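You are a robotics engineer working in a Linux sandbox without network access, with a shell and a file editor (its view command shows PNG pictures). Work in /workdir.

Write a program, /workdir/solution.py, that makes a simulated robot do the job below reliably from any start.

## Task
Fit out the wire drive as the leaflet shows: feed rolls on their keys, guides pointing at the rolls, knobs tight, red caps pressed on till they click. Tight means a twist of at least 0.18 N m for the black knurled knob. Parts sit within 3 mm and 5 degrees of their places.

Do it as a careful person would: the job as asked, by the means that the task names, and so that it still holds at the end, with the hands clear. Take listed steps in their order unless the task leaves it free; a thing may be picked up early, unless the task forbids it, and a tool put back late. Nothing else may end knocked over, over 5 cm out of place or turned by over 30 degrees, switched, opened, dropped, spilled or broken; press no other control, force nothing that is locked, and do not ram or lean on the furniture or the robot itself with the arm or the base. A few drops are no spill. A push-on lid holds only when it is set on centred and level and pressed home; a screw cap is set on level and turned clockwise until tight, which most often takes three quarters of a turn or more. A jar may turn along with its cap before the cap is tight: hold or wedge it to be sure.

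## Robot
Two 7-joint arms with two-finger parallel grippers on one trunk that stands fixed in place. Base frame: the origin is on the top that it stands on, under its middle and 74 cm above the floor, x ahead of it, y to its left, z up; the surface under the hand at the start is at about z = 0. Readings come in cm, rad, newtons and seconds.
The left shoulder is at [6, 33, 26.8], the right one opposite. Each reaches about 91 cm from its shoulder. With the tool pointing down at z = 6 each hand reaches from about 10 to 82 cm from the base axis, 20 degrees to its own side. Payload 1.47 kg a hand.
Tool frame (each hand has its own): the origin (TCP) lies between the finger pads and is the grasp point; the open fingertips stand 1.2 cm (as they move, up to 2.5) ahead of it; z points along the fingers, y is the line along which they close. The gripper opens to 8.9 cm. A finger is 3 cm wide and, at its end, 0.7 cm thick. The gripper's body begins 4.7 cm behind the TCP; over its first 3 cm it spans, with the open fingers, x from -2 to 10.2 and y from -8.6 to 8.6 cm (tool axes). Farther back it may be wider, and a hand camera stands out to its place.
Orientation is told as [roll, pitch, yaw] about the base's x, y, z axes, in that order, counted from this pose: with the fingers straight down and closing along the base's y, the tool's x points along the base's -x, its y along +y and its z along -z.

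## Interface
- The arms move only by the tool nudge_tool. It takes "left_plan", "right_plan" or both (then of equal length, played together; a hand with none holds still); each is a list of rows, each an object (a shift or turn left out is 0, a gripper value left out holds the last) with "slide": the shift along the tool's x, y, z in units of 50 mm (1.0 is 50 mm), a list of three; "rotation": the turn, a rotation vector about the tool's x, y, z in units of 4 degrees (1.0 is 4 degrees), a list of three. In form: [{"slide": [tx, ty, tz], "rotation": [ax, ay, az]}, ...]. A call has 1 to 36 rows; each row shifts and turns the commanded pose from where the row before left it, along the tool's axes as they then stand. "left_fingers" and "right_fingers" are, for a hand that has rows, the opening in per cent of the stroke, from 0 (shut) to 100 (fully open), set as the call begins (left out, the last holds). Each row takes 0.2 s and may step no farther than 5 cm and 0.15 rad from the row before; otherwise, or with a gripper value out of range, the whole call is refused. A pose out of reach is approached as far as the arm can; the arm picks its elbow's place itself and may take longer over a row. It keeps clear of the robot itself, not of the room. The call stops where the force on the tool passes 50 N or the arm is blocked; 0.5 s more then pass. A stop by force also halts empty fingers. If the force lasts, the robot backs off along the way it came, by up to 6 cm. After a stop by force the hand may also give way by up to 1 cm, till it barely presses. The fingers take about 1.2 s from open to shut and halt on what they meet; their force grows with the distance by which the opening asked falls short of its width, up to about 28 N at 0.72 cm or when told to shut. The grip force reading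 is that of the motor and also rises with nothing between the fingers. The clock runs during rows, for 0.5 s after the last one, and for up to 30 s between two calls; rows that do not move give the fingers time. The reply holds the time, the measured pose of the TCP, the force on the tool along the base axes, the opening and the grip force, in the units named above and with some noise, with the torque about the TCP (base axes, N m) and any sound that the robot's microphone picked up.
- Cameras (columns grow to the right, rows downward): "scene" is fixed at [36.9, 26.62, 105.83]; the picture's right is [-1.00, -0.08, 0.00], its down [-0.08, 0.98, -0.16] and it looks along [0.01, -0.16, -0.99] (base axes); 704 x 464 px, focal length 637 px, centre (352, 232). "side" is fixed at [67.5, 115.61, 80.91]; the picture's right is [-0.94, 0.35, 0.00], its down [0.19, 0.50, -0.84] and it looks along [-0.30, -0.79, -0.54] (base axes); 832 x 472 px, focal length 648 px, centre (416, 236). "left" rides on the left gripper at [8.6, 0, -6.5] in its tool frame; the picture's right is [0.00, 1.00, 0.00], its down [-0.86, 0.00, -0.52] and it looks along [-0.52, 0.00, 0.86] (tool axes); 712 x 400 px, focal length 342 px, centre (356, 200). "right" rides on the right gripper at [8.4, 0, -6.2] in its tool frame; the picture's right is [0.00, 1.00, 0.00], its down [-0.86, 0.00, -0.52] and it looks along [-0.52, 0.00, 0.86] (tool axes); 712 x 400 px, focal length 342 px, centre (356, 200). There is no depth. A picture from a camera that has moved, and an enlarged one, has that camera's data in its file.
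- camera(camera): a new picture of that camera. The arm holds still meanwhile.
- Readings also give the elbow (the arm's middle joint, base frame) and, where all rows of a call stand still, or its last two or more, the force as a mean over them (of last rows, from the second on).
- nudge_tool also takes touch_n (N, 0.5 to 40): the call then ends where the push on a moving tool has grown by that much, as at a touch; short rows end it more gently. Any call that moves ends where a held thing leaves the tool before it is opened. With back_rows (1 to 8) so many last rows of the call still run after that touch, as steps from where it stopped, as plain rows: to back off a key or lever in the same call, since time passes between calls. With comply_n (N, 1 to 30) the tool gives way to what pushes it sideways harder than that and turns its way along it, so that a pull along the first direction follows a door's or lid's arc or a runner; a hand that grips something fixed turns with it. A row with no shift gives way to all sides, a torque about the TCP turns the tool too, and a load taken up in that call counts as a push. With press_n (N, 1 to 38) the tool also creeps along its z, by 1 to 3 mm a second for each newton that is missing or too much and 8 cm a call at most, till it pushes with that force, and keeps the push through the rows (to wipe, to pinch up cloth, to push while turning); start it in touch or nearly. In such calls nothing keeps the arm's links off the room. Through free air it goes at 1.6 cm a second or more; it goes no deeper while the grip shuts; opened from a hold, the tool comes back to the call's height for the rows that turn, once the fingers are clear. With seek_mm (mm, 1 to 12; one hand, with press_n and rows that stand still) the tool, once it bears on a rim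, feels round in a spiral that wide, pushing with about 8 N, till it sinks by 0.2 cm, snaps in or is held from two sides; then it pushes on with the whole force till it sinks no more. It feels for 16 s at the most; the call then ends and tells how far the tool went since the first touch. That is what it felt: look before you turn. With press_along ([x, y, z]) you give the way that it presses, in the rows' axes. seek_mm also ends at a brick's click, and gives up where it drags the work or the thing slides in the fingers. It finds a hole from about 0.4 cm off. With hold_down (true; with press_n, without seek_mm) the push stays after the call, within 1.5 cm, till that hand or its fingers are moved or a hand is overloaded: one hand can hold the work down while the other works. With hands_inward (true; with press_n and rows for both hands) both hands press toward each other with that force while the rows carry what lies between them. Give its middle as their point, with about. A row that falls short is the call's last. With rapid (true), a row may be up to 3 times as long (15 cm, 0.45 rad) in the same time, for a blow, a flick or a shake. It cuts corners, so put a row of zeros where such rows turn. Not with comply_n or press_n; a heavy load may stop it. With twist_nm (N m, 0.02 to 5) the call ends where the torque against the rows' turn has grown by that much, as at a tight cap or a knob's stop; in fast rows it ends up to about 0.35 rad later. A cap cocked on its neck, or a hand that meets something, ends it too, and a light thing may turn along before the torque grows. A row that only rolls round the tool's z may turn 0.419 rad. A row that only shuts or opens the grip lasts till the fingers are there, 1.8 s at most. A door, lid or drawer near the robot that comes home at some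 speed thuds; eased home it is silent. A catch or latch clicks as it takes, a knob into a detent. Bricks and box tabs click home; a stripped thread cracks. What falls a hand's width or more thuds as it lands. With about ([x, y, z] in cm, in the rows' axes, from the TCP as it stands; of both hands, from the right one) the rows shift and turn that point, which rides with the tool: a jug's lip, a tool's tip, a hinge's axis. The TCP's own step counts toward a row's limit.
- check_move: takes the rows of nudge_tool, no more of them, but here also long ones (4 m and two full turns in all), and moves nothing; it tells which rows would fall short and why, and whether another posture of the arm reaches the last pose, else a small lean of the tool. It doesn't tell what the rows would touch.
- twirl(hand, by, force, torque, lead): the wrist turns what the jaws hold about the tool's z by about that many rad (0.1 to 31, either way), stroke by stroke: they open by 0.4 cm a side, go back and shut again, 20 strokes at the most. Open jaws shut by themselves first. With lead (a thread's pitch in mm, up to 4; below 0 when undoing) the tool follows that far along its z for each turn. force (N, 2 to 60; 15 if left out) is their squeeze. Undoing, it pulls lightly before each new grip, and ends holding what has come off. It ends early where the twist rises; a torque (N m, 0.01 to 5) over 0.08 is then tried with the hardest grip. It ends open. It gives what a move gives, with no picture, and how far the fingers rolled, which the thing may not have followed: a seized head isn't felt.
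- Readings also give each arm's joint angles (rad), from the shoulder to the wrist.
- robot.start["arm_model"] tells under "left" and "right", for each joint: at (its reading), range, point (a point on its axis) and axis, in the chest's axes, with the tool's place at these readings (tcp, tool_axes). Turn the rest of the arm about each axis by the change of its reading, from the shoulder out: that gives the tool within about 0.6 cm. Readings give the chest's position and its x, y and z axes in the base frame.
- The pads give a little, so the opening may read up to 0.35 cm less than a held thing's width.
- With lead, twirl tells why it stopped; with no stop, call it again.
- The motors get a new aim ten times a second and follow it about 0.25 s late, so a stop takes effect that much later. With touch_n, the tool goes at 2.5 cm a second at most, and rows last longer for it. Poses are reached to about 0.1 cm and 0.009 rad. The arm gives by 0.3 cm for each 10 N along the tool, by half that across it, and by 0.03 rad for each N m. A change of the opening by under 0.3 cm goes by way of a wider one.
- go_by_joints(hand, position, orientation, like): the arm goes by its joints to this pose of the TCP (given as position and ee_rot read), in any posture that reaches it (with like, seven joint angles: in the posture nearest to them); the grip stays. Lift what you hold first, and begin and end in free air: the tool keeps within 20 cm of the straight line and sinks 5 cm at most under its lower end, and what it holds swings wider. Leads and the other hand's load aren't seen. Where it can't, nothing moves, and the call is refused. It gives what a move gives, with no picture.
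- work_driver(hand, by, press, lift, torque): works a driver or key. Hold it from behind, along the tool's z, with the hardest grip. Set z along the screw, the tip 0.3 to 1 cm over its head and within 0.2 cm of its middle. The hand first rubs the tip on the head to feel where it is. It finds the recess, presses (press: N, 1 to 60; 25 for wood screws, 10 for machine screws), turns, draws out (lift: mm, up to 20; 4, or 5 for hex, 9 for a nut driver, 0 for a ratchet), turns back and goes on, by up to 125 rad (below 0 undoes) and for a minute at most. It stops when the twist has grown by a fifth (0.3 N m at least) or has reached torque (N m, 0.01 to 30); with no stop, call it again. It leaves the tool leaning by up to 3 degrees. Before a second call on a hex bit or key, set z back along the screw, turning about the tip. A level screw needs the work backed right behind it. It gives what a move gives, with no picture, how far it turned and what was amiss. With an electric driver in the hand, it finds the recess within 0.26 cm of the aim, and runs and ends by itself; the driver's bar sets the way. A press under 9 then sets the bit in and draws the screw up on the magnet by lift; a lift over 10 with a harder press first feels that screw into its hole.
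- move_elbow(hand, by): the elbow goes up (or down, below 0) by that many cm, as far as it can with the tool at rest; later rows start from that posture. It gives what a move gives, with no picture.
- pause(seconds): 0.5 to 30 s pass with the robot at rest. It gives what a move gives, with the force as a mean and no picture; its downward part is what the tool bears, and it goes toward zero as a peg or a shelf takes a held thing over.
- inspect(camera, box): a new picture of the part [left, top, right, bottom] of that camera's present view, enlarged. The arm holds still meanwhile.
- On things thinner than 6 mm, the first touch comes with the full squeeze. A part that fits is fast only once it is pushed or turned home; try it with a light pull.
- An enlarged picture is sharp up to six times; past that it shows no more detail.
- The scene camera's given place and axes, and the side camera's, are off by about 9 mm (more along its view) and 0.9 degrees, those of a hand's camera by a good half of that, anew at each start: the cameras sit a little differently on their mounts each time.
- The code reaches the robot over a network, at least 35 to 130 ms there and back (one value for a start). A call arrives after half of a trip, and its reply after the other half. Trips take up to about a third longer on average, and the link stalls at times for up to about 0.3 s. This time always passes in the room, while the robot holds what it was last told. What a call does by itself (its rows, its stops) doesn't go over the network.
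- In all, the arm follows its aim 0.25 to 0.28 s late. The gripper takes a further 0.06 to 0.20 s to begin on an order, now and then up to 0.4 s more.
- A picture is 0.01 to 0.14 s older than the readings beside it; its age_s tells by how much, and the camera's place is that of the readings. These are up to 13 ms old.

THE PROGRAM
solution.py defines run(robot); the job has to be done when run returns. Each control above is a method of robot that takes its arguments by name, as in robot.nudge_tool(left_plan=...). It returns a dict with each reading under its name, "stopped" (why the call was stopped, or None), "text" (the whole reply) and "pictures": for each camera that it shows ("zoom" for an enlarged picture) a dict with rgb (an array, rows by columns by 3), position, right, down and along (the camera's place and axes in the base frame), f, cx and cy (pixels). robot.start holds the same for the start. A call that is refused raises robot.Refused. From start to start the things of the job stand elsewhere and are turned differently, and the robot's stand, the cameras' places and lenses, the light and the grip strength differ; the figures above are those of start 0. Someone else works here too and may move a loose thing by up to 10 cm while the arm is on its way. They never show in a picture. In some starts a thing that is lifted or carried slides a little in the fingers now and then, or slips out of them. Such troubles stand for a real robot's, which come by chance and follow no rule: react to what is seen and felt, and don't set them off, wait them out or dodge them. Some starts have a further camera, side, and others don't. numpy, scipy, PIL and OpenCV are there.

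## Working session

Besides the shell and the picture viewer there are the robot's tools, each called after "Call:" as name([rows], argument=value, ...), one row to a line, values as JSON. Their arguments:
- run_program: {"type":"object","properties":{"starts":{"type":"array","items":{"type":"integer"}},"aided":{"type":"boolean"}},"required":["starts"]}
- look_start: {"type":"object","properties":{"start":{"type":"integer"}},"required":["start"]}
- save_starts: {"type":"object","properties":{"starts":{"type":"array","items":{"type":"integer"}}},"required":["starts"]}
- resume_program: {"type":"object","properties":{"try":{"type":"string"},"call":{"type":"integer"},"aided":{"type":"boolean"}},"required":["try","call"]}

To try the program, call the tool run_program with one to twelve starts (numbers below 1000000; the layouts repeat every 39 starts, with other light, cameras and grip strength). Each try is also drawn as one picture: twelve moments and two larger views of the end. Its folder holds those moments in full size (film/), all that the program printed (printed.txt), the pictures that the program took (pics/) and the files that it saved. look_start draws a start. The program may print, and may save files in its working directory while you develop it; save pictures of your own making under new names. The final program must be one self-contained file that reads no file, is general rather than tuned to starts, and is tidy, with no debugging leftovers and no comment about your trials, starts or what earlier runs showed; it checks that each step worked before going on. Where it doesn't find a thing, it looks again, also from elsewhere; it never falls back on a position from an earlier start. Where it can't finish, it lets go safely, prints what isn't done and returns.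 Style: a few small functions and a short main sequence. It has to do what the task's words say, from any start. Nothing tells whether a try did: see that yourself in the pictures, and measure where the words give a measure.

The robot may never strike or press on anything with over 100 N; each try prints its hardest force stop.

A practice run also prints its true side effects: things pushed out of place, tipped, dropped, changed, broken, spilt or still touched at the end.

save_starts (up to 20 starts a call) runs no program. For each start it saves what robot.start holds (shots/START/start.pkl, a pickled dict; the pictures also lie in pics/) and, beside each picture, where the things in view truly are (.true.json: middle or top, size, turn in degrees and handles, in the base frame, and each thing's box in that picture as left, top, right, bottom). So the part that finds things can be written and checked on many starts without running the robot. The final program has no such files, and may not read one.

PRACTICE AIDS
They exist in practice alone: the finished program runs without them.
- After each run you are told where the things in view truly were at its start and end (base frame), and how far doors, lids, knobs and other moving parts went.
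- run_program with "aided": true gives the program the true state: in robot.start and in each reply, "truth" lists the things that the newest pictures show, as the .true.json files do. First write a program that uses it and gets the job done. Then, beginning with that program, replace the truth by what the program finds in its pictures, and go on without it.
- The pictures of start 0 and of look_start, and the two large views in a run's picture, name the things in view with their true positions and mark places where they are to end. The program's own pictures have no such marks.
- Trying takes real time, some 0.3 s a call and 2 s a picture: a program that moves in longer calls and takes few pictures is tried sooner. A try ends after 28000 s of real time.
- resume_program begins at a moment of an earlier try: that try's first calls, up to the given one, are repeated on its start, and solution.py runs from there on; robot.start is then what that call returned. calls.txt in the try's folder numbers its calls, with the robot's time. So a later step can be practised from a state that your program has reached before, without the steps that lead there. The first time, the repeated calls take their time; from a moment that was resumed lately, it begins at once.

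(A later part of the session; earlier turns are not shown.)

```bash
cd /workdir; cat src/f_things.py src/g_bench.py
```

```text
# ---------------------------------------------------------------- the drive and its parts
# The drive's frame lies on its plate, with x from IN to OUT and y toward the motor.

PLATE = 7.8
TIGHT = 0.26  # N m on a knob, of which 0.18 are needed
TABLE_TOP = box(ORIGIN, (-200, 200), (-200, 200), (-50, 0))
SHAFTS = [pose(x, -1.9) for x in (-3.4, 3.4)]
AXLES = [pose(x, 1.9) for x in (-3.4, 3.4)]
SOCKETS = [pose(x) for x in (-7.8, 0, 7.8)]
DRIVE = Shape(*[(hole(0.75, 0.555, T @ pose(z=-0.07), 4), DARK) for T in SOCKETS],
              *[(lathe([(0, 0), (r, 0), (r, 0.2), (r - 0.02, 0.25), (r - 0.07, 0.27), (0, 0.27)], T), DARK)
                for r, posts in ((1.19, SHAFTS), (0.99, AXLES)) for T in posts], spacing=0.18)
RACK, RACK_TOP = pose(20, 7, -PLATE), 1.2
SLOTS = [RACK @ pose(x, 0, RACK_TOP, rz=pi / 2) for x in (-4, 0, 4)]
LEAN = pose(rx=-0.52)
# The leaflet's drawings: how far across and up the sheet, and how dark.
DRAWINGS = [(-15.3, 22.3, 2), (-5.2, 21.3, 1), (4.8, 21.3, 1), (15, 21.3, 1), (-15.3, 12.3, 1), (-5.2, 12.3, 1),
            (4.8, 10.5, 0.7), (-10, 4.3, 2), (10, 3, 2)]


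def pins(drive):
    return ([post(drive @ T, 0.5, (0.3, 3.25)) for T in AXLES] + [post(drive @ T, 0.7, (0.3, 1.45)) for T in SHAFTS]
            + [post(drive @ T, 0.3, (1.45, 2.6)) for T in SHAFTS])


@dataclass(eq=False)
class Kind:
    """A kind of part. Its frame lies in the middle of its foot, and x points to its nose or keyway."""
    name: str
    shape: Shape
    solids: list
    rests: list  # how it can lie on the table, upright first
    pinches: list  # where the pads may close along y, and the width there
    spins: int  # how many equal pinches there are round its z axis
    twins: int  # how many turns about its z axis fit the drive equally

    @property
    def size(self):
        """How far it stands out from its middle."""
        return norm(self.shape.points - Part(self, ORIGIN).middle, axis=1).max()

    def balls(self, T):
        """Points on its surface when it stands at T."""
        return np.pad(apply(T, self.shape.spots[::2]), ((0, 0), (0, 1)))


@dataclass(eq=False)
class Part:
    kind: Kind
    pose: np.ndarray
    quality: float = 1.0  # 0 for one that is in doubt
    leaning: bool = False

    @property
    def middle(self):
        return apply(self.pose, inv(self.kind.solids[0][0])[:3, 3])

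    @property
    def foot(self):
        """The level of its lowest point."""
        return apply(self.pose, self.kind.shape.points)[:, 2].min()

    @property
    def upright(self):
        return self.pose[2, 2] > 0.9

    def solids(self):
        return placed(self.kind.solids, self.pose)


def round_kind(name, tones, radius, height, pinches, profile, spins=24, twins=24):
    rests = [ORIGIN, pose(0, height / 2, radius, rx=pi / 2)] + [pose(z=height, rx=pi)] * (height > radius)
    return Kind(name, Shape((lathe(profile), tones)), [post(ORIGIN, radius, (0, height))], rests,
                [(pose(z=z), 2 * radius) for z in pinches], spins, twins)


def roll(name, tones, bore, pinches, **turns):
    profile = [(bore, 0.6), (bore, 0), (1.08, 0), (1.79, 0), (1.79, 1.19), (1.08, 1.19), (bore, 1.19), (bore, 0.6)]
    return round_kind(name, tones, 1.8, 1.2, pinches, profile, **turns)


def guide(name, tone, *profiles, twins=1):
    """A block on its peg, with a nose or funnel ahead and behind."""
    ends = [(profile, pose(z=1.88, ry=side * pi / 2)) for profile, side in zip(profiles, (1, -1))]
    shape = Shape((brick(0.7, 0.5, (0, 1)), tone), (brick(0.99, 0.69, (1.01, 3.59)), tone),
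                  *[(lathe(profile, T, 12), tone) for profile, T in ends])
    solids = [box(ORIGIN, (-1, 1), (-0.7, 0.7), (0, 3.6))] + [post(T, p[0][0] + 0.1, (1, p[-1][1])) for p, T in ends]
    rests = [ORIGIN, pose(0, 1.8, 0.7, rx=pi / 2), pose(0, -1.8, 0.7, rx=-pi / 2), pose(z=3.6, rx=pi)]
    rests += [pose(1.8, 0, 1, ry=-pi / 2)] * (len(profiles) == 1)
    pinches = [(pose(z=2.0), 1.4), (pose(z=3.1), 1.4), (pose(z=3.1, rz=pi / 2), 2.0),
               (pose(z=1.8, rx=pi / 2), 3.6), (pose(z=1.8, rx=-pi / 2), 3.6)]
    return Kind(name, shape, solids, rests, pinches, 2, twins)


NOSE = [(0.4, 1), (0.4, 2.1), (0.16, 3), (0, 3)]
SHORT_NOSE = [(0.4, 1), (0.4, 1.3), (0.16, 2.2), (0, 2.2)]
FUNNEL = [(0.4, 1), (0.68, 2.2), (0, 2.2)]
FEED_ROLL = roll("feed roll", GREY, 0.76, [0.75, 0.45], spins=12, twins=1)
PRESSURE_ROLL = roll("pressure roll", [YELLOW, YELLOW, DARK, DARK, DARK, YELLOW, YELLOW], 0.56, [0.75])
INLET = guide("green guide", GREEN, NOSE, FUNNEL)
MIDDLE = guide("white guide", GREY, SHORT_NOSE, SHORT_NOSE, twins=2)
OUTLET = guide("brass guide", YELLOW, NOSE)
KNOB = round_kind("knob", DARK, 1.3, 2.6, [1.85],
                  [(0, 0), (0.98, 0), (0.98, 1.1), (1.25, 1.1), (1.25, 2.4), (1.13, 2.6), (0, 2.6)])
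CAP = round_kind("cap", RED, 0.9, 1.5, [0.8],
                 [(0, 1), (0.55, 1), (0.55, 0), (0.9, 0), (0.9, 1.28), (0.7, 1.5), (0, 1.5)])
BRIDGE = Kind("bridge", Shape((brick(4.59, 0.89, (0, 1)), YELLOW),
                              *[(hole(0.54, 0.54, pose(x, 0, 1)), DARK) for x in (-3.4, 3.4)]),
              [box(ORIGIN, (-4.6, 4.6), (-0.9, 0.9), (0, 1))], [ORIGIN, pose(0, 0.5, 0.9, rx=pi / 2)],
              [(pose(x, 0, 0.7), 1.8) for x in (0, 2.75, -2.75)], 2, 2)
GUIDES = [INLET, MIDDLE, OUTLET]
KINDS = [FEED_ROLL, PRESSURE_ROLL, *GUIDES, KNOB, BRIDGE, CAP]
# The leaflet's steps: each part, and where its foot comes to rest in the drive's frame.
JOB = ([(FEED_ROLL, T @ pose(z=0.28)) for T in SHAFTS] + [(PRESSURE_ROLL, T @ pose(z=0.28)) for T in AXLES]
       + [(INLET, SOCKETS[0] @ pose(z=-1)), (MIDDLE, SOCKETS[1] @ pose(z=-1)), (OUTLET, SOCKETS[2] @ pose(z=-1, rz=pi))]
       + [(KNOB, T @ pose(z=1.48)) for T in SHAFTS] + [(BRIDGE, pose(0, 1.9, 1.48))]
       + [(CAP, T @ pose(z=2.48)) for T in AXLES])


# ---------------------------------------------------------------- the bench

class Camera:
    """A camera whose pose is given with each look, since the one in its pictures is a little off."""

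    def __init__(self, robot, name):
        self.robot, self.name, self.first = robot, name, View.of(robot.start["pictures"][name])

    def field(self, T):
        """What the camera takes in from the pose T."""
        return View(self.first.shade, T, self.first.f, self.first.centre)

    def look(self, T, point=None, half=3.0, blockers=()):
        """A new picture from the pose T, enlarged round the point if one is given."""
        if point is None:
            return View.of(self.robot.camera(camera=self.name)["pictures"][self.name], T, blockers)
        view = self.field(T)
        size = view.size * np.clip(2 * half * view.scale(point) / view.size[1], 1 / 6, 1)
        corner = np.clip(view.project(point) - size / 2, 0, view.size - size)
        picture = self.robot.inspect(camera=self.name, box=[int(edge) for edge in (*corner, *(corner + size))])
        return View.of(picture["pictures"]["zoom"], T, blockers)


class Hand(Arm):
    """An arm with its camera, and what it holds."""

    def __init__(self, robot, name):
        super().__init__(robot, name)
        self.camera, self.hold, self.table = Camera(robot, name), None, None
        self.mount = inv(self.tool) @ self.camera.first.T

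    @property
    def holding(self):
        return self.hold is not None and self.opening > self.hold.width - 0.5

    def look(self, point=None, half=3.0):
        return self.camera.look(self.tool @ self.mount, point, half, placed(finger_solids(self.opening), self.tool))

    def viewpoints(self, point, away, yaws, pitches):
        """Tool poses from which the camera looks at the point."""
        back = pose(*-apply(self.mount, (0, 0, away)))
        return np.array([pose(*point, 0, pitch, yaw) @ DOWN @ back for yaw, pitch in product(yaws, pitches)])


class Bench:
    """What is known of the table and the things on it; one hand works there and the other stands aside."""

    def __init__(self, robot):
        self.scene, self.hand, self.other = Camera(robot, "scene"), Hand(robot, "left"), Hand(robot, "right")
        self.drive, self.leaflet, self.loose, self.fitted, self.doubtful = None, None, [], [], []
        self.chance = np.random.default_rng(0)

    def fixtures(self):
        """What stands fixed on the table, and the wall behind it. An unseen leaflet may stand anywhere in its row."""
        D = self.drive
        slope, width = (D @ pose(0, 9, -PLATE), 40) if self.leaflet is None else (self.leaflet, 21.5)
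        return TRUNK + [box(D, (-10.8, 10.8), (-5, 5), (-1, 0)), box(D, (-9.6, 9.6), (-4.2, 4.2), (-PLATE, 0)),
                        box(D, (-11, 11), (-6, 6), (-PLATE, -7.1)), post(D @ pose(z=-3.9, rx=-pi / 2), 2.9, (4, 14)),
                        box(D @ RACK, (-5.2, 5.2), (-2.4, 2.4), (0, 1.3)),
                        box(slope @ LEAN, (-width, width), (-0.3, 15), (0, 31.5)),
                        box(D, (-200, 200), (42, 99), (-20, 200))]

    def screens(self):
        """What may hide a loose part from the working hand's camera."""
        fitted = [solid for part in self.fitted for solid in part.solids()]
        return self.fixtures() + pins(self.drive) + fitted + self.hand.column + self.other.column

    def solids(self, but=None):
        """Everything that the working hand has to keep clear of, the table first."""
        parts = [solid for part in self.loose + self.fitted if part is not but for solid in part.solids()]
        return [TABLE_TOP] + self.fixtures() + pins(self.drive) + parts + self.other.solids()

    def missing(self):
        found = Counter(part.kind for part in self.loose + self.fitted if part.quality)
        return list(Counter(kind for kind, _ in JOB) - found)

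    def swapped(self):
        """The bench as it would be with the other hand at work."""
        bench = copy(self)
        bench.hand, bench.other = self.other, self.hand
        return bench

    def travel(self, q):
        """Take the working arm to the joint angles; a posture that it fails to reach is shunned from then on."""
        hand = self.hand
        balls = hand_balls(hand.opening, hand.hold and hand.hold.balls())
        hand.shunned.append(q)
        for _ in range(5):
            if all(hand.swing(via) for via in route(hand, hand.q, q, self.solids(), balls, self.chance)):
                hand.shunned.pop()
                return
        raise Failed(f"the {hand.name} arm does not take the posture that is needed")

    def visit(self, goals, costs=0.0):
        """Take the empty hand to the handiest of the goals; False if it can reach none."""
        hand, solids = self.hand, self.solids()
        cost, q = postures_for(hand, solids, goals, goals)
        cost = np.where(gap(solids + hand.guard, goals, hand_balls(hand.opening)) > 1.5, cost + costs, np.inf)
        for i in np.argsort(cost)[:min(3, np.isfinite(cost).sum())]:
            try:
                self.travel(q[i])
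            except Failed as failure:
                note("Trying another way:", failure)
                continue
            hand.rest()
            return True
        return False

    def park(self):
        """Fold the working arm up over its foot, side on to the drive if there is room for that."""
        hand, solids = self.hand, self.solids()
        if hand.parked is None:
            q = np.array([[turn, *FOLDED, hand.q[6]] for turn in span(2.8, 0.1)])
            tools = hand.forward(q)
            room = np.minimum(hand.link_gap(solids, q), gap(solids, tools, hand_balls(hand.opening)))
            facing = unit(tools[:, :2, 3] - hand.foot[:2, 3]) @ unit(self.drive[:2, 3] - hand.foot[:2, 3])
            hand.parked = q[np.argmin(np.abs(facing) + 0.2 * np.abs(q[:, 0] - hand.q[0]) - np.minimum(room, 2.5))]
        self.travel(hand.parked)

    def change_hands(self):
        self.park()
        self.hand, self.other = self.other, self.hand


# ---------------------------------------------------------------- finding the drive

def drive_guesses(view):
    """Poses at which the picture looks most like the plate, with its dark sockets and collars."""
    x, y = np.meshgrid(span(10, 0.25), span(4.25, 0.25))
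    collars = np.hypot(np.abs(x) - 3.4, np.abs(y) - 1.9)
    sockets = (np.abs((x + 3.9) % 7.8 - 3.9) < 0.75) & (np.abs(y) < 0.56)
    pattern = cv2.GaussianBlur(np.float32(1 - sockets - (collars < 1.1) + 0.7 * (collars < 0.55)), (0, 0), 0.8)
    level = np.stack([*np.meshgrid(span(50, 0.25), span(50, 0.25)), np.zeros((401, 401))], -1)
    middle, guesses = view.onto(view.centre, PLATE), []
    for yaw in circle(45) / 2:
        T = pose(*middle, rz=yaw)
        top = cv2.GaussianBlur(view.at(view.project(apply(T, level))).mean(2), (0, 0), 0.6)
        _, score, _, (column, row) = cv2.minMaxLoc(cv2.matchTemplate(top, pattern, cv2.TM_CCOEFF_NORMED))
        guesses.append((score, T @ pose(column * 0.25 - 40, row * 0.25 - 45.75)))
    guesses = [T for _, T in sorted(guesses, key=lambda guess: -guess[0])]
    return [T for i, T in enumerate(guesses) if all(apart(T, earlier) > 5 for earlier in guesses[:i])][:3]


def fit_drive(view, guess, doubt, spread):
    turns = [guess @ pose(rz=turn) for turn in span(0.08, 0.04)]
    shifts = grid(span(doubt, 0.25), span(doubt, 0.25), span(spread[2], 0.8))
    T = match(view.patch(guess[:3, 3], 12 + doubt, 5), DRIVE, turns, shifts, pins(guess))[0]
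    return refine(view, DRIVE, T, spread, pins(T), reaches=(0.4, 0.3, 0.2, 0.1, 0.07, 0.05))


def find_drive(bench):
    """Look for the drive with the scene camera; draw the arms in and aside where they hide it."""
    scene = bench.scene
    for aside in (0, 12, -24, None):
        for guess in drive_guesses(scene.look(scene.first.T)):
            view = scene.look(scene.first.T, guess[:3, 3], 12)
            fit = max((fit_drive(view, guess @ pose(rz=turn), 0.75, (1, 1, 0, 0, 0, 0.1)) for turn in (0, pi)),
                      key=lambda fit: fit.support)
            note("drive", fit.support)
            if fit.support > 0.5:
                return fit.pose
        for hand in (bench.hand, bench.other) if aside is not None else ():
            x, y = hand.tool[:2, 3] - hand.foot[:2, 3]
            inward = min(0, 28 - np.hypot(x, y))
            hand.glide(pose(*apply(pose(rz=np.arctan2(y, x)), (inward, aside, 3))) @ hand.tool, 1, touch_n=8)
    raise Failed("the drive was not found")


def fit_leaflet(view, drive):
    """The pose of the leaflet's foot at which its dark drawings best fit the picture, and how well they do."""
    sheet = grid(span(19.5, 1.5), [0], 14 + span(13.5, 1.5))
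    ink = sum(dark * np.exp(-((sheet[:, 0] - x) / 4) ** 2 - ((sheet[:, 2] - z) / 2.7) ** 2) for x, z, dark in DRAWINGS)
    ink = unit(ink - ink.mean())
    best = drive @ pose(0, 19, -PLATE)
    grey, cm = view.shade.mean(2), view.scale(apply(best @ LEAN, (0, 0, 14)))
    grey[view.blocked([], 0)] = np.median(grey)
    darkness = np.clip(cv2.GaussianBlur(grey, (0, 0), 4 * cm) - cv2.GaussianBlur(grey, (0, 0), 0.9 * cm), -0.2, 0.4)
    for half, step, turn in ((21, 1.4, 0.45), (1.5, 0.3, 0.08)):
        tries = []
        shifts = grid(span(half, step), span(0.7 * half, 0.7 * step), [0])
        for yaw in span(turn, turn / 7):
            points = apply(best @ pose(rz=yaw) @ LEAN, sheet) + (shifts @ best[:3, :3].T)[:, None]
            seen = cv2.remap(darkness, np.float32(view.project(points)), None, cv2.INTER_LINEAR)
            scores = unit(seen - seen.mean(1, keepdims=True)) @ ink
            tries.append((scores.max(), best @ pose(*shifts[scores.argmax()], rz=yaw)))
        score, best = max(tries, key=lambda tried: tried[0])
    return best @ pose(y=-0.9), score


def find_leaflet(bench):
    """Look for the leaflet behind the drive, so as to keep clear of it."""
    hand, fits, turns = bench.hand, [], span(0.6, 0.3)
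    for across, away in ((0, 42), (-8, 48), (8, 48), (0, 36)):
        goals = hand.viewpoints(apply(bench.drive, (across, 24, 0)), away, yaw_of(bench.drive) + pi / 2 + turns,
                                (0, -0.2, 0.2))
        if bench.visit(goals, np.repeat(np.abs(turns), 3)):
            fits.append(fit_leaflet(hand.look(), bench.drive))
            note("leaflet", *fits[-1])
            if fits[-1][1] > 0.66 or any(apart(fits[-1][0], earlier) < 2.5 for earlier, _ in fits[:-1]):
                return fits[-1][0]
    raise Failed("the leaflet was not found")


def calibrate(bench):
    """Look at the drive from all sides, and solve for the camera's place on the hand and the drive's pose."""
    hand, sights, leeway = bench.hand, [], span(0.45, 0.15)
    for n, yaw in enumerate(yaw_of(bench.drive) + pi / 2 + np.r_[circle(6), circle(6) + 0.5]):
        if n >= 6 and len(sights) >= 5:
            break
        seen = [fit.pose[:3, 3] for _, fit in sights]
        bench.drive[:2, 3] = np.mean(seen or [bench.drive[:3, 3]], 0)[:2]
        aim = bench.drive[:3, 3] + apply(pose(rz=yaw), (0, 3 * (-1) ** len(sights), 0))
        if bench.visit(hand.viewpoints(aim, 17.5, yaw + leeway, (0, 0.25)),
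                       np.add.outer(3 * np.abs(leeway), (0, 0.5)).ravel()):
            view = hand.look(bench.drive[:3, 3], 7.5)
            fit = fit_drive(view, bench.drive, 3 if sights else 6, (1, 1, 2.4, 0.05, 0.05, 0.1))
            if fit.support > 0.6:
                sights.append((view, fit))
    if len(sights) < 4:
        raise Failed(f"the {hand.name} camera has not seen enough of the drive")

    def drive(x):
        return bench.drive @ pose(x[6], x[7], rz=x[8])

    def errors(x):
        return np.hstack([fit.errors(view, view.T @ inv(view.T @ pose(*x[:6])) @ drive(x)) for view, fit in sights])

    x = settle(errors, np.array([1, 1, 2, 0.03, 0.03, 0.03, 3, 3, 0.1]), 0.04, 12)
    note("calibration", x, np.median(np.abs(errors(x))), [round(fit.support, 2) for _, fit in sights])
    if np.median(np.abs(errors(x))) > 0.05:
        raise Failed(f"the {hand.name} camera's pictures of the drive disagree")
    hand.mount, bench.drive = hand.mount @ pose(*x[:6]), drive(x)
    return sights


def find_key(sights, shaft):
    """The angle at which the brass key stands on the shaft."""
    angles = circle(360)
    key = np.r_[grid([0.9], span(0.1, 0.05), (0.5, 0.7, 0.9)), grid((0.78, 0.85), span(0.1, 0.05), [1.1])]
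    points = np.array([apply(shaft @ pose(rz=angle), key) for angle in angles])
    score, weight = 0.0, 0.1
    for view, fit in sights:
        r, _, b = view.at(view.project(apply(fit.pose, points))).mean(1).T
        x, y, _ = apply(inv(fit.pose @ shaft), view.eye)
        facing = np.cos(angles - np.arctan2(y, x)).clip(0) ** 2
        score, weight = score + facing * (r - b - np.median(r - b)), weight + facing
    score = ndimage.gaussian_filter1d(score / weight, 4, mode="wrap")
    if score.max() < 0.2:
        raise Failed("a shaft's key was not found")
    return angles[score.argmax()]
```

```bash
cd /workdir; cat src/h_find.py src/i_grasp.py
```

```text
# ---------------------------------------------------------------- finding the parts

SURE, LIKELY = 0.63, 0.35  # the share of a part's edges that a picture has to bear out


def look_at_table(bench, point=None, half=3.0):
    """A picture of the working hand, with the colour of the open table in it."""
    hand = bench.hand
    view = hand.look(point, half)
    pixels = view.pixels()[::10, ::10]
    ground = view.onto(pixels, 0.05)
    free = ((np.abs(apply(inv(bench.drive), ground)[..., :2]) < (45, 28)).all(-1)
            & ~hidden(bench.screens() + view.blockers, view.eye, ground))
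    if free.sum() > 100 or hand.table is None:
        colours = view.at(pixels)[free if free.sum() > 100 else free | True]
        hand.table = np.median(colours[:, 1]) + np.median(colours - colours[:, 1:2], 0)
    view.table = hand.table
    return view


def patches(view, screens, near):
    """Tone and place of each patch on the table that may be a part."""
    ground = view.onto(view.pixels(), 1.0)
    free = ~view.blocked(screens, 0.4) & (norm(ground - near, axis=-1) < 60) & (norm(ground - view.eye, axis=-1) < 65)
    tones, cm = view.tones.copy(), view.scale(view.onto(view.centre, 0))
    blue = cv2.GaussianBlur(view.shade[..., 2] - view.shade[..., 0], (0, 0), 0.15 * cm)
    table = free * tones[TABLE] + 1e-3
    blue -= cv2.GaussianBlur(blue * table, (0, 0), 2 * cm) / cv2.GaussianBlur(table, (0, 0), 2 * cm)
    tones[GREY] = (blue > 0.06) * (tones[GREY] + tones[TABLE])
    for tone in range(TABLE):
        labels, _ = ndimage.label(ndimage.binary_opening((tones[tone] > 0.5) & free, iterations=1 + int(cm / 12)))
        for label, window in enumerate(ndimage.find_objects(labels), 1):
            points = ground[window][labels[window] == label]
            if 0.6 < len(points) / view.scale(points.mean(0)) ** 2 < 45:
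                yield tone, points.mean(0)


def turned_about(view, part):
    """Whether the colours in the picture bear a guide out better when it is turned end for end."""
    if part.kind not in (INLET, OUTLET):
        return False
    shape, small, covers = part.kind.shape, view.patch(part.middle, 4.5, 12), []
    weight = (small.tones[shape.tones[0]] - 0.5) * ~small.blocked([], part.middle[2])
    for T in (part.pose, part.pose @ pose(rz=pi)):
        mask = np.zeros(weight.shape, np.uint8)
        for quad in small.project(apply(T, shape.quads)):
            cv2.fillConvexPoly(mask, np.int32(quad.round()), 1)
        covers.append((weight * mask).sum())
    return covers[1] > covers[0]


def examine(view, kind, poses, doubt, screens, leaning=False):
    """The part of this kind that best fits the picture, within doubt of one of the poses."""
    middle, shape = Part(kind, poses[0]).middle, kind.shape
    around = middle + grid(span(4, 1), span(4, 1), [0.6])
    screens = [solid for solid in screens + view.blockers if hidden([solid], view.eye, around).any()]
    view = View(view.shade, view.T, view.f, view.centre, view.table, screens)
    small = view.patch(middle, doubt + kind.size + 1.5, 9)
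    T, score = match(small, shape, poses, grid(span(doubt, 0.15), span(doubt, 0.15), [0]), (), 0.35)
    if score < 0.3:
        return Part(kind, T, 0.0)
    tip, turn = 0.2 * leaning, 0.2 * (kind.spins == 2 or abs(T[2, 2]) < 0.9)
    spread, reaches = (0.5, 0.5, tip, tip, tip, turn), (0.3, 0.2, 0.1, 0.06)
    fit = refine(view, shape, T, spread, reaches=reaches)
    if turned_about(view, Part(kind, fit.pose)):
        fit = refine(view, shape, fit.pose @ pose(rz=pi), spread, reaches=reaches)
    faces = shape.seen(fit.pose, view.eye, screens)[1]
    tone = small.pick(small.tones, shape.tones[faces], apply(fit.pose, shape.spots[faces])).sum() / (faces.sum() + 1)
    shown = fit.count / shape.seen(fit.pose, view.eye)[0].sum()
    contrast = match(small, shape, [fit.pose], np.zeros((1, 3)))[1] / (0.6 if DARK in shape.tones else 0.3)
    note("  examined", kind.name, fit.pose, score, fit.support, tone, shown, contrast)
    tone /= 0.35 if kind is MIDDLE else 0.6  # white faces in the shade take on the table's colour
    return Part(kind, fit.pose, fit.support * min(1, tone) * min(1, shown / 0.65) * min(1, contrast), leaning)


def leans(part):
    """Poses in which the part is tipped up to any side, with its lowest point on the same level."""
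    for way, tilt in product(circle(8), (0.2, 0.45, 0.7)):
        hinge = pose(*part.middle, rz=way)
        T = hinge @ pose(rx=tilt) @ inv(hinge) @ part.pose
        yield pose(z=part.foot - Part(part.kind, T).foot) @ T


def resting(view, kind, rest, point, level):
    """Poses in which a part that rests so on the level would show at the point."""
    middle = Part(kind, rest).middle
    x, y, _ = view.onto(view.project(point), level + middle[2])
    yaws = circle(1 if kind.spins > 2 and abs(rest[2, 2]) > 0.9 else int(15 * kind.size))
    return [pose(x, y, level, rz=yaw) @ pose(*-middle[:2]) @ rest for yaw in yaws]


def in_socket(bench, view, kinds, point):
    """How each of the guides among the kinds fits the picture in a socket at the point, if there is one."""
    return [examine(view, kind, [socket @ pose(z=-1, rz=turn) for turn in (0, pi)], 0.6, bench.screens())
            for kind, socket in product(kinds, bench.drive @ np.array(SOCKETS + SLOTS))
            if kind in GUIDES and norm(socket[:2, 3] - point[:2]) < 2]


def best_of(parts):
    return max(parts, key=lambda part: part.quality)


def identify(bench, view, kinds, point, level=0.0):
    """The part of one of these kinds that best fits the picture at the point: upright, lying or leaning."""
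    screens, found = bench.screens(), [(part.quality, part) for part in in_socket(bench, view, kinds, point)]
    props = screens + [solid for part in bench.loose if norm(part.middle - point) > 0.1 for solid in part.solids()]
    if (np.abs(apply(inv(bench.drive @ RACK), point)[:2]) < (5, 2)).all():
        level = RACK_TOP

    def consider(part, handicap):
        balls = part.kind.balls(part.pose)
        afloat = part.leaning and (gap(props, ORIGIN, balls) > 0.4 or abs(part.foot - level) > 0.4)
        found.append((part.quality - handicap - (afloat or gap(screens, ORIGIN, balls) < -0.25), part))

    for lying in (False, True):
        for kind in kinds if all(score < 0.85 for score, _ in found) else ():
            for rest in kind.rests[1:] if lying else kind.rests[:1]:
                consider(examine(view, kind, resting(view, kind, rest, point, level), 1.5, screens), 0.07 * lying)
    for _, part in found[:] if all(score < 0.8 for score, _ in found) else ():
        if part.quality > LIKELY and distance(props, part.middle) < part.kind.size + 0.5:
            part = examine(view, part.kind, list(leans(part)), 0.75, screens, True)
            sight = (part.middle - view.eye) / (part.middle - view.eye)[2]
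            grounded = pose(*sight * (level - part.foot)) @ part.pose
            consider(examine(view, part.kind, [grounded], 0.15, screens, True), 0.12)
    quality, part = max(found, key=lambda one: one[0])
    return Part(part.kind, part.pose, quality, part.leaning)


def in_sight(view, screens, points):
    """Whether a part at each of the points would lie wholly in the picture, with its middle in the clear."""
    around = points[..., None, :] + grid((-2.5, 2.5), (-2.5, 2.5), [1])
    return view.shows(around).all(-1) & ~hidden(screens + view.blockers, view.eye, points)


def notice(bench):
    """Add the missing parts that the hand sees from where it is, after a closer look at each."""
    view, screens = look_at_table(bench), bench.screens()
    guesses = [([kind for kind in KINDS if (kind.shape.tones == tone).mean() > 0.1], point)
               for tone, point in patches(view, screens, bench.drive[:3, 3])]
    for kinds, point in guesses + [(GUIDES, apply(bench.drive @ slot, (0, 0, 0.8))) for slot in SLOTS]:
        known = [solid for part in bench.loose for solid in part.solids()]
        if set(kinds) & set(bench.missing()) and distance(known, point) > 0.3 and in_sight(view, screens, point):
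            close = look_at_table(bench, point, 1.5 + max(kind.size for kind in kinds))
            part = (best_of(in_socket(bench, close, kinds, point)) if kinds is GUIDES
                    else identify(bench, close, kinds, point))
            if part.quality > LIKELY and part.kind in bench.missing() and distance(known, part.middle) > 0.3:
                note("found", part.kind.name, part.pose, part.quality)
                (bench.loose if part.quality > SURE else bench.doubtful).append(part)


def search(bench, near=None, views=12):
    """Look over the table, each time where most is still unseen and first near the given point, till all is found."""
    hand, screens = bench.hand, bench.screens()
    points = apply(bench.drive, grid(span(46, 2), span(32, 2) - 4, [0.8 - PLATE]))
    points = points[distance(screens, points) > 0.8]
    unseen = np.exp(-(norm(points - bench.drive[:3, 3], axis=1) / 30) ** 2)
    if near is not None:
        unseen += 10 * np.exp(-(norm(points[:, :2] - near[:2], axis=1) / 12) ** 2)
    neighbours = np.exp(-(norm(points[:, None] - points, axis=2) / 8) ** 2)

    def seen_from(tool):
        view, blockers = hand.camera.field(tool @ hand.mount), screens + placed(finger_solids(hand.opening), tool)
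        return in_sight(view, blockers, points) & (norm(points - view.eye, axis=1) < 45)

    for _ in range(views):
        if not bench.missing():
            return
        best = (neighbours @ unseen).argmax()
        goals = hand.viewpoints(points[best], 30, circle(8) + bench.chance.random(), (0.55, 0.25, -0.1))
        gains = np.array([unseen[seen_from(goal)].sum() for goal in goals])
        if bench.visit(goals, -5 * gains / (gains.max() + 1e-9)):
            notice(bench)
            unseen[seen_from(hand.tool)] *= 0.2
        unseen *= 1 - 0.5 * neighbours[best]


def mistaken(bench, view, part):
    """Whether the part is just a fitted one of its kind, taken to be nearer than it is."""
    return any(other.kind is part.kind and hidden(part.solids(), view.eye, other.middle) for other in bench.fitted)


def search_top(bench, top):
    """Look from three sides for a missing part that has fallen on the rack or on the drive, whose top is given."""
    hand, screens = bench.hand, bench.screens()
    points = apply(top, grid(span(9, 2.25), span(4.4, 2.2), (0.6, 2.1)))
    points = points[(distance(screens, points) > 0.4) & (distance(screens, points - (0, 0, 0.7)) < 0)]
    for yaw in yaw_of(top) + pi / 2 + circle(3):
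        if bench.missing() and bench.visit(hand.viewpoints(top[:3, 3], 24, yaw + span(0.9, 0.3), (0.4, 0.55))):
            view = look_at_table(bench, top[:3, 3], 9)
            found = [identify(bench, view, bench.missing(), point, point[2] - 0.6)
                     for point in points[in_sight(view, screens, points)]]
            found = [part for part in found if part.quality > SURE and not mistaken(bench, view, part)]
            if found:
                note("found on top", best_of(found).kind.name, best_of(found).pose, best_of(found).quality)
                bench.loose.append(best_of(found))


def find_keyway(view, T):
    """A feed roll's pose with x toward its keyway, a quarter turn from the stamp; with no stamp it lies face down."""
    over = pose(z=1.2, rx=pi)
    T = T if T[2, 2] > 0 else T @ over
    angles, letters = circle(360), grid(span(0.66, 0.03), span(0.2, 0.04) - 1.24, [1.19])
    stamp = view.at(view.project(np.array([apply(T @ pose(rz=angle), letters) for angle in angles])))
    stamp = stamp.mean(2).reshape(360, -1, 11)
    score = (ndimage.grey_closing(stamp, (1, 7, 5)) - stamp - 0.08).clip(0, 0.12).mean((1, 2))
    note("keyway", score.max())
    if score.max() < 0.016:
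        return T @ over
    return T @ pose(rz=angles[ndimage.gaussian_filter1d(score, 2, mode="wrap").argmax()])


# ---------------------------------------------------------------- planning a transfer

PLAY = 0.6  # how much wider than a part the fingers open round it
LIFT, DROP = 1.3, 4.5  # how far the hand goes straight up or down where it takes a part, and where it leaves it
TILTS = [0, *[side * tilt for tilt in (0.25, 0.52, 0.79, 1.05, 1.3, pi / 2, 2.09, 2.36) for side in (1, -1)], pi]


@dataclass
class Transfer:
    """A way of taking a part to a goal: the tool's pose in the part's frame, and the postures at both ends."""
    hand: Hand
    kind: Kind
    grasp: np.ndarray
    width: float
    goal: np.ndarray
    pick: np.ndarray
    place: np.ndarray
    cost: float

    def balls(self):
        """The part as it rides on the tool."""
        return self.kind.balls(inv(self.grasp))


def on_drive(T):
    return T[2, 3] > PLATE - 2


def lift_for(T):
    return DROP if on_drive(T) else LIFT


@cache
def grasps(kind):
    """Cost, width and tool poses of each way to hold the part, the plainest first."""
    ways = []
    for (rank, (pinch, width)), tilt, aside in product(enumerate(kind.pinches), TILTS, (0, 0.6, -0.6, 1.08, -1.08)):
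        tool = pinch @ pose(ry=tilt) @ DOWN @ pose(aside, 0, 0.45 - fingertip(width))
        if gap(kind.solids[1:], tool, finger_balls(width + PLAY)) > 0.08:
            ways.append((0.8 * rank + 4 * abs(tilt) + 1.5 * abs(aside), width,
                         np.array([pose(rz=spin) for spin in circle(kind.spins)]) @ tool))
    return sorted(ways, key=lambda way: way[0])


def backed_off(tool, rise, length=6.0):
    """The tool so far on its way out from the work: straight up by rise, then back along itself."""
    return pose(z=min(rise, length)) @ tool @ pose(z=min(0, rise - length))


def crowding(solids, tools, rise, width):
    """The cost of having the hand so near other things on its way out from each of the tool poses.

    Fingers that close on a part should stand level with each other.
    """
    cost, fingers, slope = np.full(len(tools), np.inf), finger_balls(width + PLAY), np.abs(tools[:, 2, 1]) * (width > 0)
    free = len(tools) and (slope < 0.5) & (gap([TABLE_TOP], tools, hand_balls(width)) > 0.12)
    if np.any(free):
        way = np.array([backed_off(tools[free], rise, length) for length in (0, 0.3, 0.6, 1, 1.5, 2, 3, 4.5, 6)])
        room = np.minimum(gap(solids[1:], way, fingers), gap(solids, way, BODY) - 0.3).min(0)
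        cost[free] = np.where(room > 0.08, 3 * np.maximum(0, 0.8 - room), np.inf)
    return cost + 15 * slope


def plan_transfer(bench, part, goals):
    """The best way to take the part straight to one of the goals, or None."""
    hand, kind, solids, best, lowest = bench.hand, part.kind, bench.solids(part), None, np.inf
    poses, rises = [part.pose, *goals], [lift_for(part.pose)] + [DROP] * len(goals)
    unfit = np.where(np.subtract.outer(range(kind.spins), range(kind.spins)) % (kind.spins // kind.twins), np.inf, 0)

    def totals(costs):
        return costs[0][:, None] + costs[1:, None] + unfit

    for plainness, width, tools in grasps(kind)[:1 if kind is KNOB and on_drive(goals[0]) else None]:
        if plainness > lowest - 1.5:
            break
        costs, postures = np.full((len(poses), kind.spins), np.inf), np.zeros((len(poses), kind.spins, 7))
        for cost, T, rise in zip(costs, poses, rises):
            if T is part.pose or np.isfinite(costs[0]).any():
                cost[:] = crowding(solids + hand.guard + placed(kind.solids[1:], T), T @ tools, rise, width)
        eyes = (backed_off(part.pose @ tools, rises[0]) @ hand.mount)[:, :3, 3]
        costs[0] += 3 * hidden(bench.screens(), part.middle + (0, 0, 0.5), eyes)
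        for cost, q, T, rise in zip(costs, postures, poses, rises):
            free = np.isfinite(cost)
            if free.any() and np.isfinite(totals(costs)).any():
                effort, q[free] = postures_for(hand, solids, T @ tools[free], backed_off(T @ tools[free], rise))
                cost[free] += effort
        total = plainness + totals(costs)
        n, i, k = np.unravel_index(total.argmin(), total.shape)
        if total.min() < lowest:
            lowest = total.min()
            best = Transfer(hand, kind, tools[i], width, goals[n] @ tools[k] @ inv(tools[i]), postures[0, i],
                            postures[n + 1, k], lowest + 5 * (not on_drive(goals[n])))
    return best


def free_spot(bench):
    """A place on the table with room all round, within easy reach."""
    points = apply(bench.drive, grid(span(32, 2), span(16, 2), [-PLATE]))
    room = distance(bench.solids()[1:] + bench.hand.guard, points[:, None] + [(0, 0, 1), (0, 0, 10)], 15)
    reach = np.abs(norm(points - bench.hand.foot[:3, 3], axis=1) - 40)
    return points[np.argmax(np.minimum(room, (8, 15)).sum(1) - 0.2 * reach)]


def destinations(bench, part, goal):
    """Where to take the part, best first: its goal, or a free spot, upright or lying so that it can be stood up.

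    The raised poses are for tilted fingers, which meet the table just before the part does.
    """
    kind, spot = part.kind, free_spot(bench)
    upright = [pose(*spot, rz=turn) for turn in circle(6) + bench.chance.random()]
    lying = [T @ rest for rest in kind.rests[1:3] if abs(rest[2, 2]) < 0.5 for T in upright]
    if not part.leaning and (kind is not FEED_ROLL or part.upright):
        yield [goal]
    for height in (0, 0.55):
        yield [pose(z=height) @ T for T in upright]
    handy = [T for T in lying if plan_transfer(bench, Part(kind, T), [goal, *upright[::2]])]
    for poses, height in product((handy, lying), (0, 0.55, 1)):
        yield [pose(z=height) @ T for T in poses]
    if kind not in GUIDES:
        yield [T @ pose(*-part.middle[:2], -part.foot) @ part.pose for T in upright]


def plan(bench, part, goal):
    """The transfer that brings the part nearest to being fitted, or None."""
    transfers = (plan_transfer(bench, part, goals) for goals in destinations(bench, part, goal) if goals)
    return next(filter(None, transfers), None)


def carrying_cost(bench, part, transfer):
    """How much the way between the transfer's two ends speaks against it: a part is best carried low."""
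    hand, balls = bench.hand, hand_balls(transfer.width, transfer.balls())
    try:
        way = route(hand, transfer.pick, transfer.place, bench.solids(part), balls, bench.chance)
    except Failed:
        return 30
    way = np.array([transfer.pick, *way])
    return 0.15 * max(0, hand.forward(np.linspace(way[:-1], way[1:], 6))[..., 2, 3].max() - 25)


def choose(bench, parts, goal):
    """The handiest of the parts and the transfer for it, if any; with the other hand where that does much better."""
    best, lowest = (parts[0], None), np.inf
    for (trial, handicap), part in product(((bench, 0), (bench.swapped(), 2)), parts):
        transfer = plan(trial, part, goal) if lowest > 4.5 else None
        cost = transfer.cost + handicap + carrying_cost(trial, part, transfer) if transfer else np.inf
        if cost < lowest:
            best, lowest = (part, transfer), cost
    return best


def plan_put_down(bench, hold):
    """Give what the hand holds a new goal, at a free spot on the table."""
    spot, solids = free_spot(bench), bench.solids()
    goals = np.array([pose(*spot, rz=turn) @ rest for rest in hold.kind.rests for turn in circle(12)])
    tools = goals @ hold.grasp
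    effort, q = postures_for(bench.hand, solids, tools, backed_off(tools, DROP))
    cost = effort + crowding(solids + bench.hand.guard, tools, DROP, hold.width) + 10 * (goals[:, 2, 2] < 0.9)
    if np.isinf(cost).all():
        raise Failed(f"there is nowhere to put the {hold.kind.name} down")
    hold.goal, hold.place = goals[cost.argmin()], q[cost.argmin()]


def open_above(kind, poses, solids):
    """For each of the poses, all turned alike, whether a part that lies so can be gripped from straight above."""
    free = np.zeros(len(poses), bool)
    for _, width, tools in grasps(kind):
        for tool in tools[(poses[0] @ tools)[:, 2, 2] < -0.98]:
            free[~free] = np.isfinite(crowding(solids, poses[~free] @ tool, LIFT, width + PLAY))
    return free


def ways_out(part, solids):
    """Shifts along the table that take the part into more room, the best first and one for each direction."""
    lengths, above = np.array([3, 5, 7, 9]), part.middle + (0, 0, 7)
    shifts = np.array([apply(pose(rz=angle), (length, 0, 0)) for angle, length in product(circle(24), lengths)])
    ways = np.array([[pose(*shift * share) for share in np.linspace(0, 1, 10)] for shift in shifts])
    room, headroom = gap(solids[1:], ways, part.kind.balls(part.pose)), distance(solids[1:], above + ways[..., :3, 3])
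    gain = (room + headroom / 3) @ np.r_[-1, np.zeros(8), 1] - norm(shifts, axis=1) / 10
    gain += 5 * open_above(part.kind, ways[:, -1] @ part.pose, solids) + np.abs(unit(shifts) @ part.pose[:3, 2]) / 2
    gain = (gain * (room.min(1) > np.minimum(room[:, 0] - 0.1, 0.1))).reshape(-1, len(lengths))
    return [shifts[len(lengths) * i + gain[i].argmax()] for i in np.argsort(-gain.max(1)) if gain[i].max() > 0]


def plan_drag(bench, part):
    """The tool's pose with a corner of the shut fingers on the part, the posture above it, and a shift; or None.

    A tall part that stands upright is touched behind its middle, so that it does not tip.
    """
    hand, heights, around = bench.hand, part.kind.balls(part.pose)[:, 2], bench.solids(part)
    solids, behind = around + grown(hand.guard, 0.25), 0.8 * (part.upright and np.ptp(heights) > 2)
    (tilts, asides, yaws), shifts = grid(TILTS[:7], (0, 0.5, -0.5), circle(24)).T, ways_out(part, solids)
    for roll in (0, 0.6, -0.6, 0.9, -0.9):
        tips = np.array([pose(ry=tilt, rz=yaw) @ DOWN @ pose(rx=roll)
                         @ pose(1.4 * np.sign(tilt) + aside, -0.7 * np.sign(roll), -fingertip(0))
                         for tilt, aside, yaw in zip(tilts, asides, yaws)])
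        for shift in shifts:
            tools = pose(*(part.middle - behind * unit(shift))[:2], heights.max()) @ tips
            cost = 4 * np.abs(tilts) + 4 * np.abs(asides) + crowding(solids, tools, LIFT, 0)
            for share in (0.25, 0.5, 0.75, 1):
                cost[cost < np.inf] += crowding(solids, pose(*shift * share) @ tools[cost < np.inf], LIFT, 0) / 4
            best = np.argsort(cost)[:min(60, np.isfinite(cost).sum())]
            if len(best):
                effort, q = postures_for(hand, around, tools[best], backed_off(tools[best], LIFT))
                effort += cost[best] + postures_for(hand, around, pose(*shift) @ tools[best], tools[best])[0]
                if np.isfinite(effort).any():
                    return tools[best[effort.argmin()]], q[effort.argmin()], shift
    return None
```

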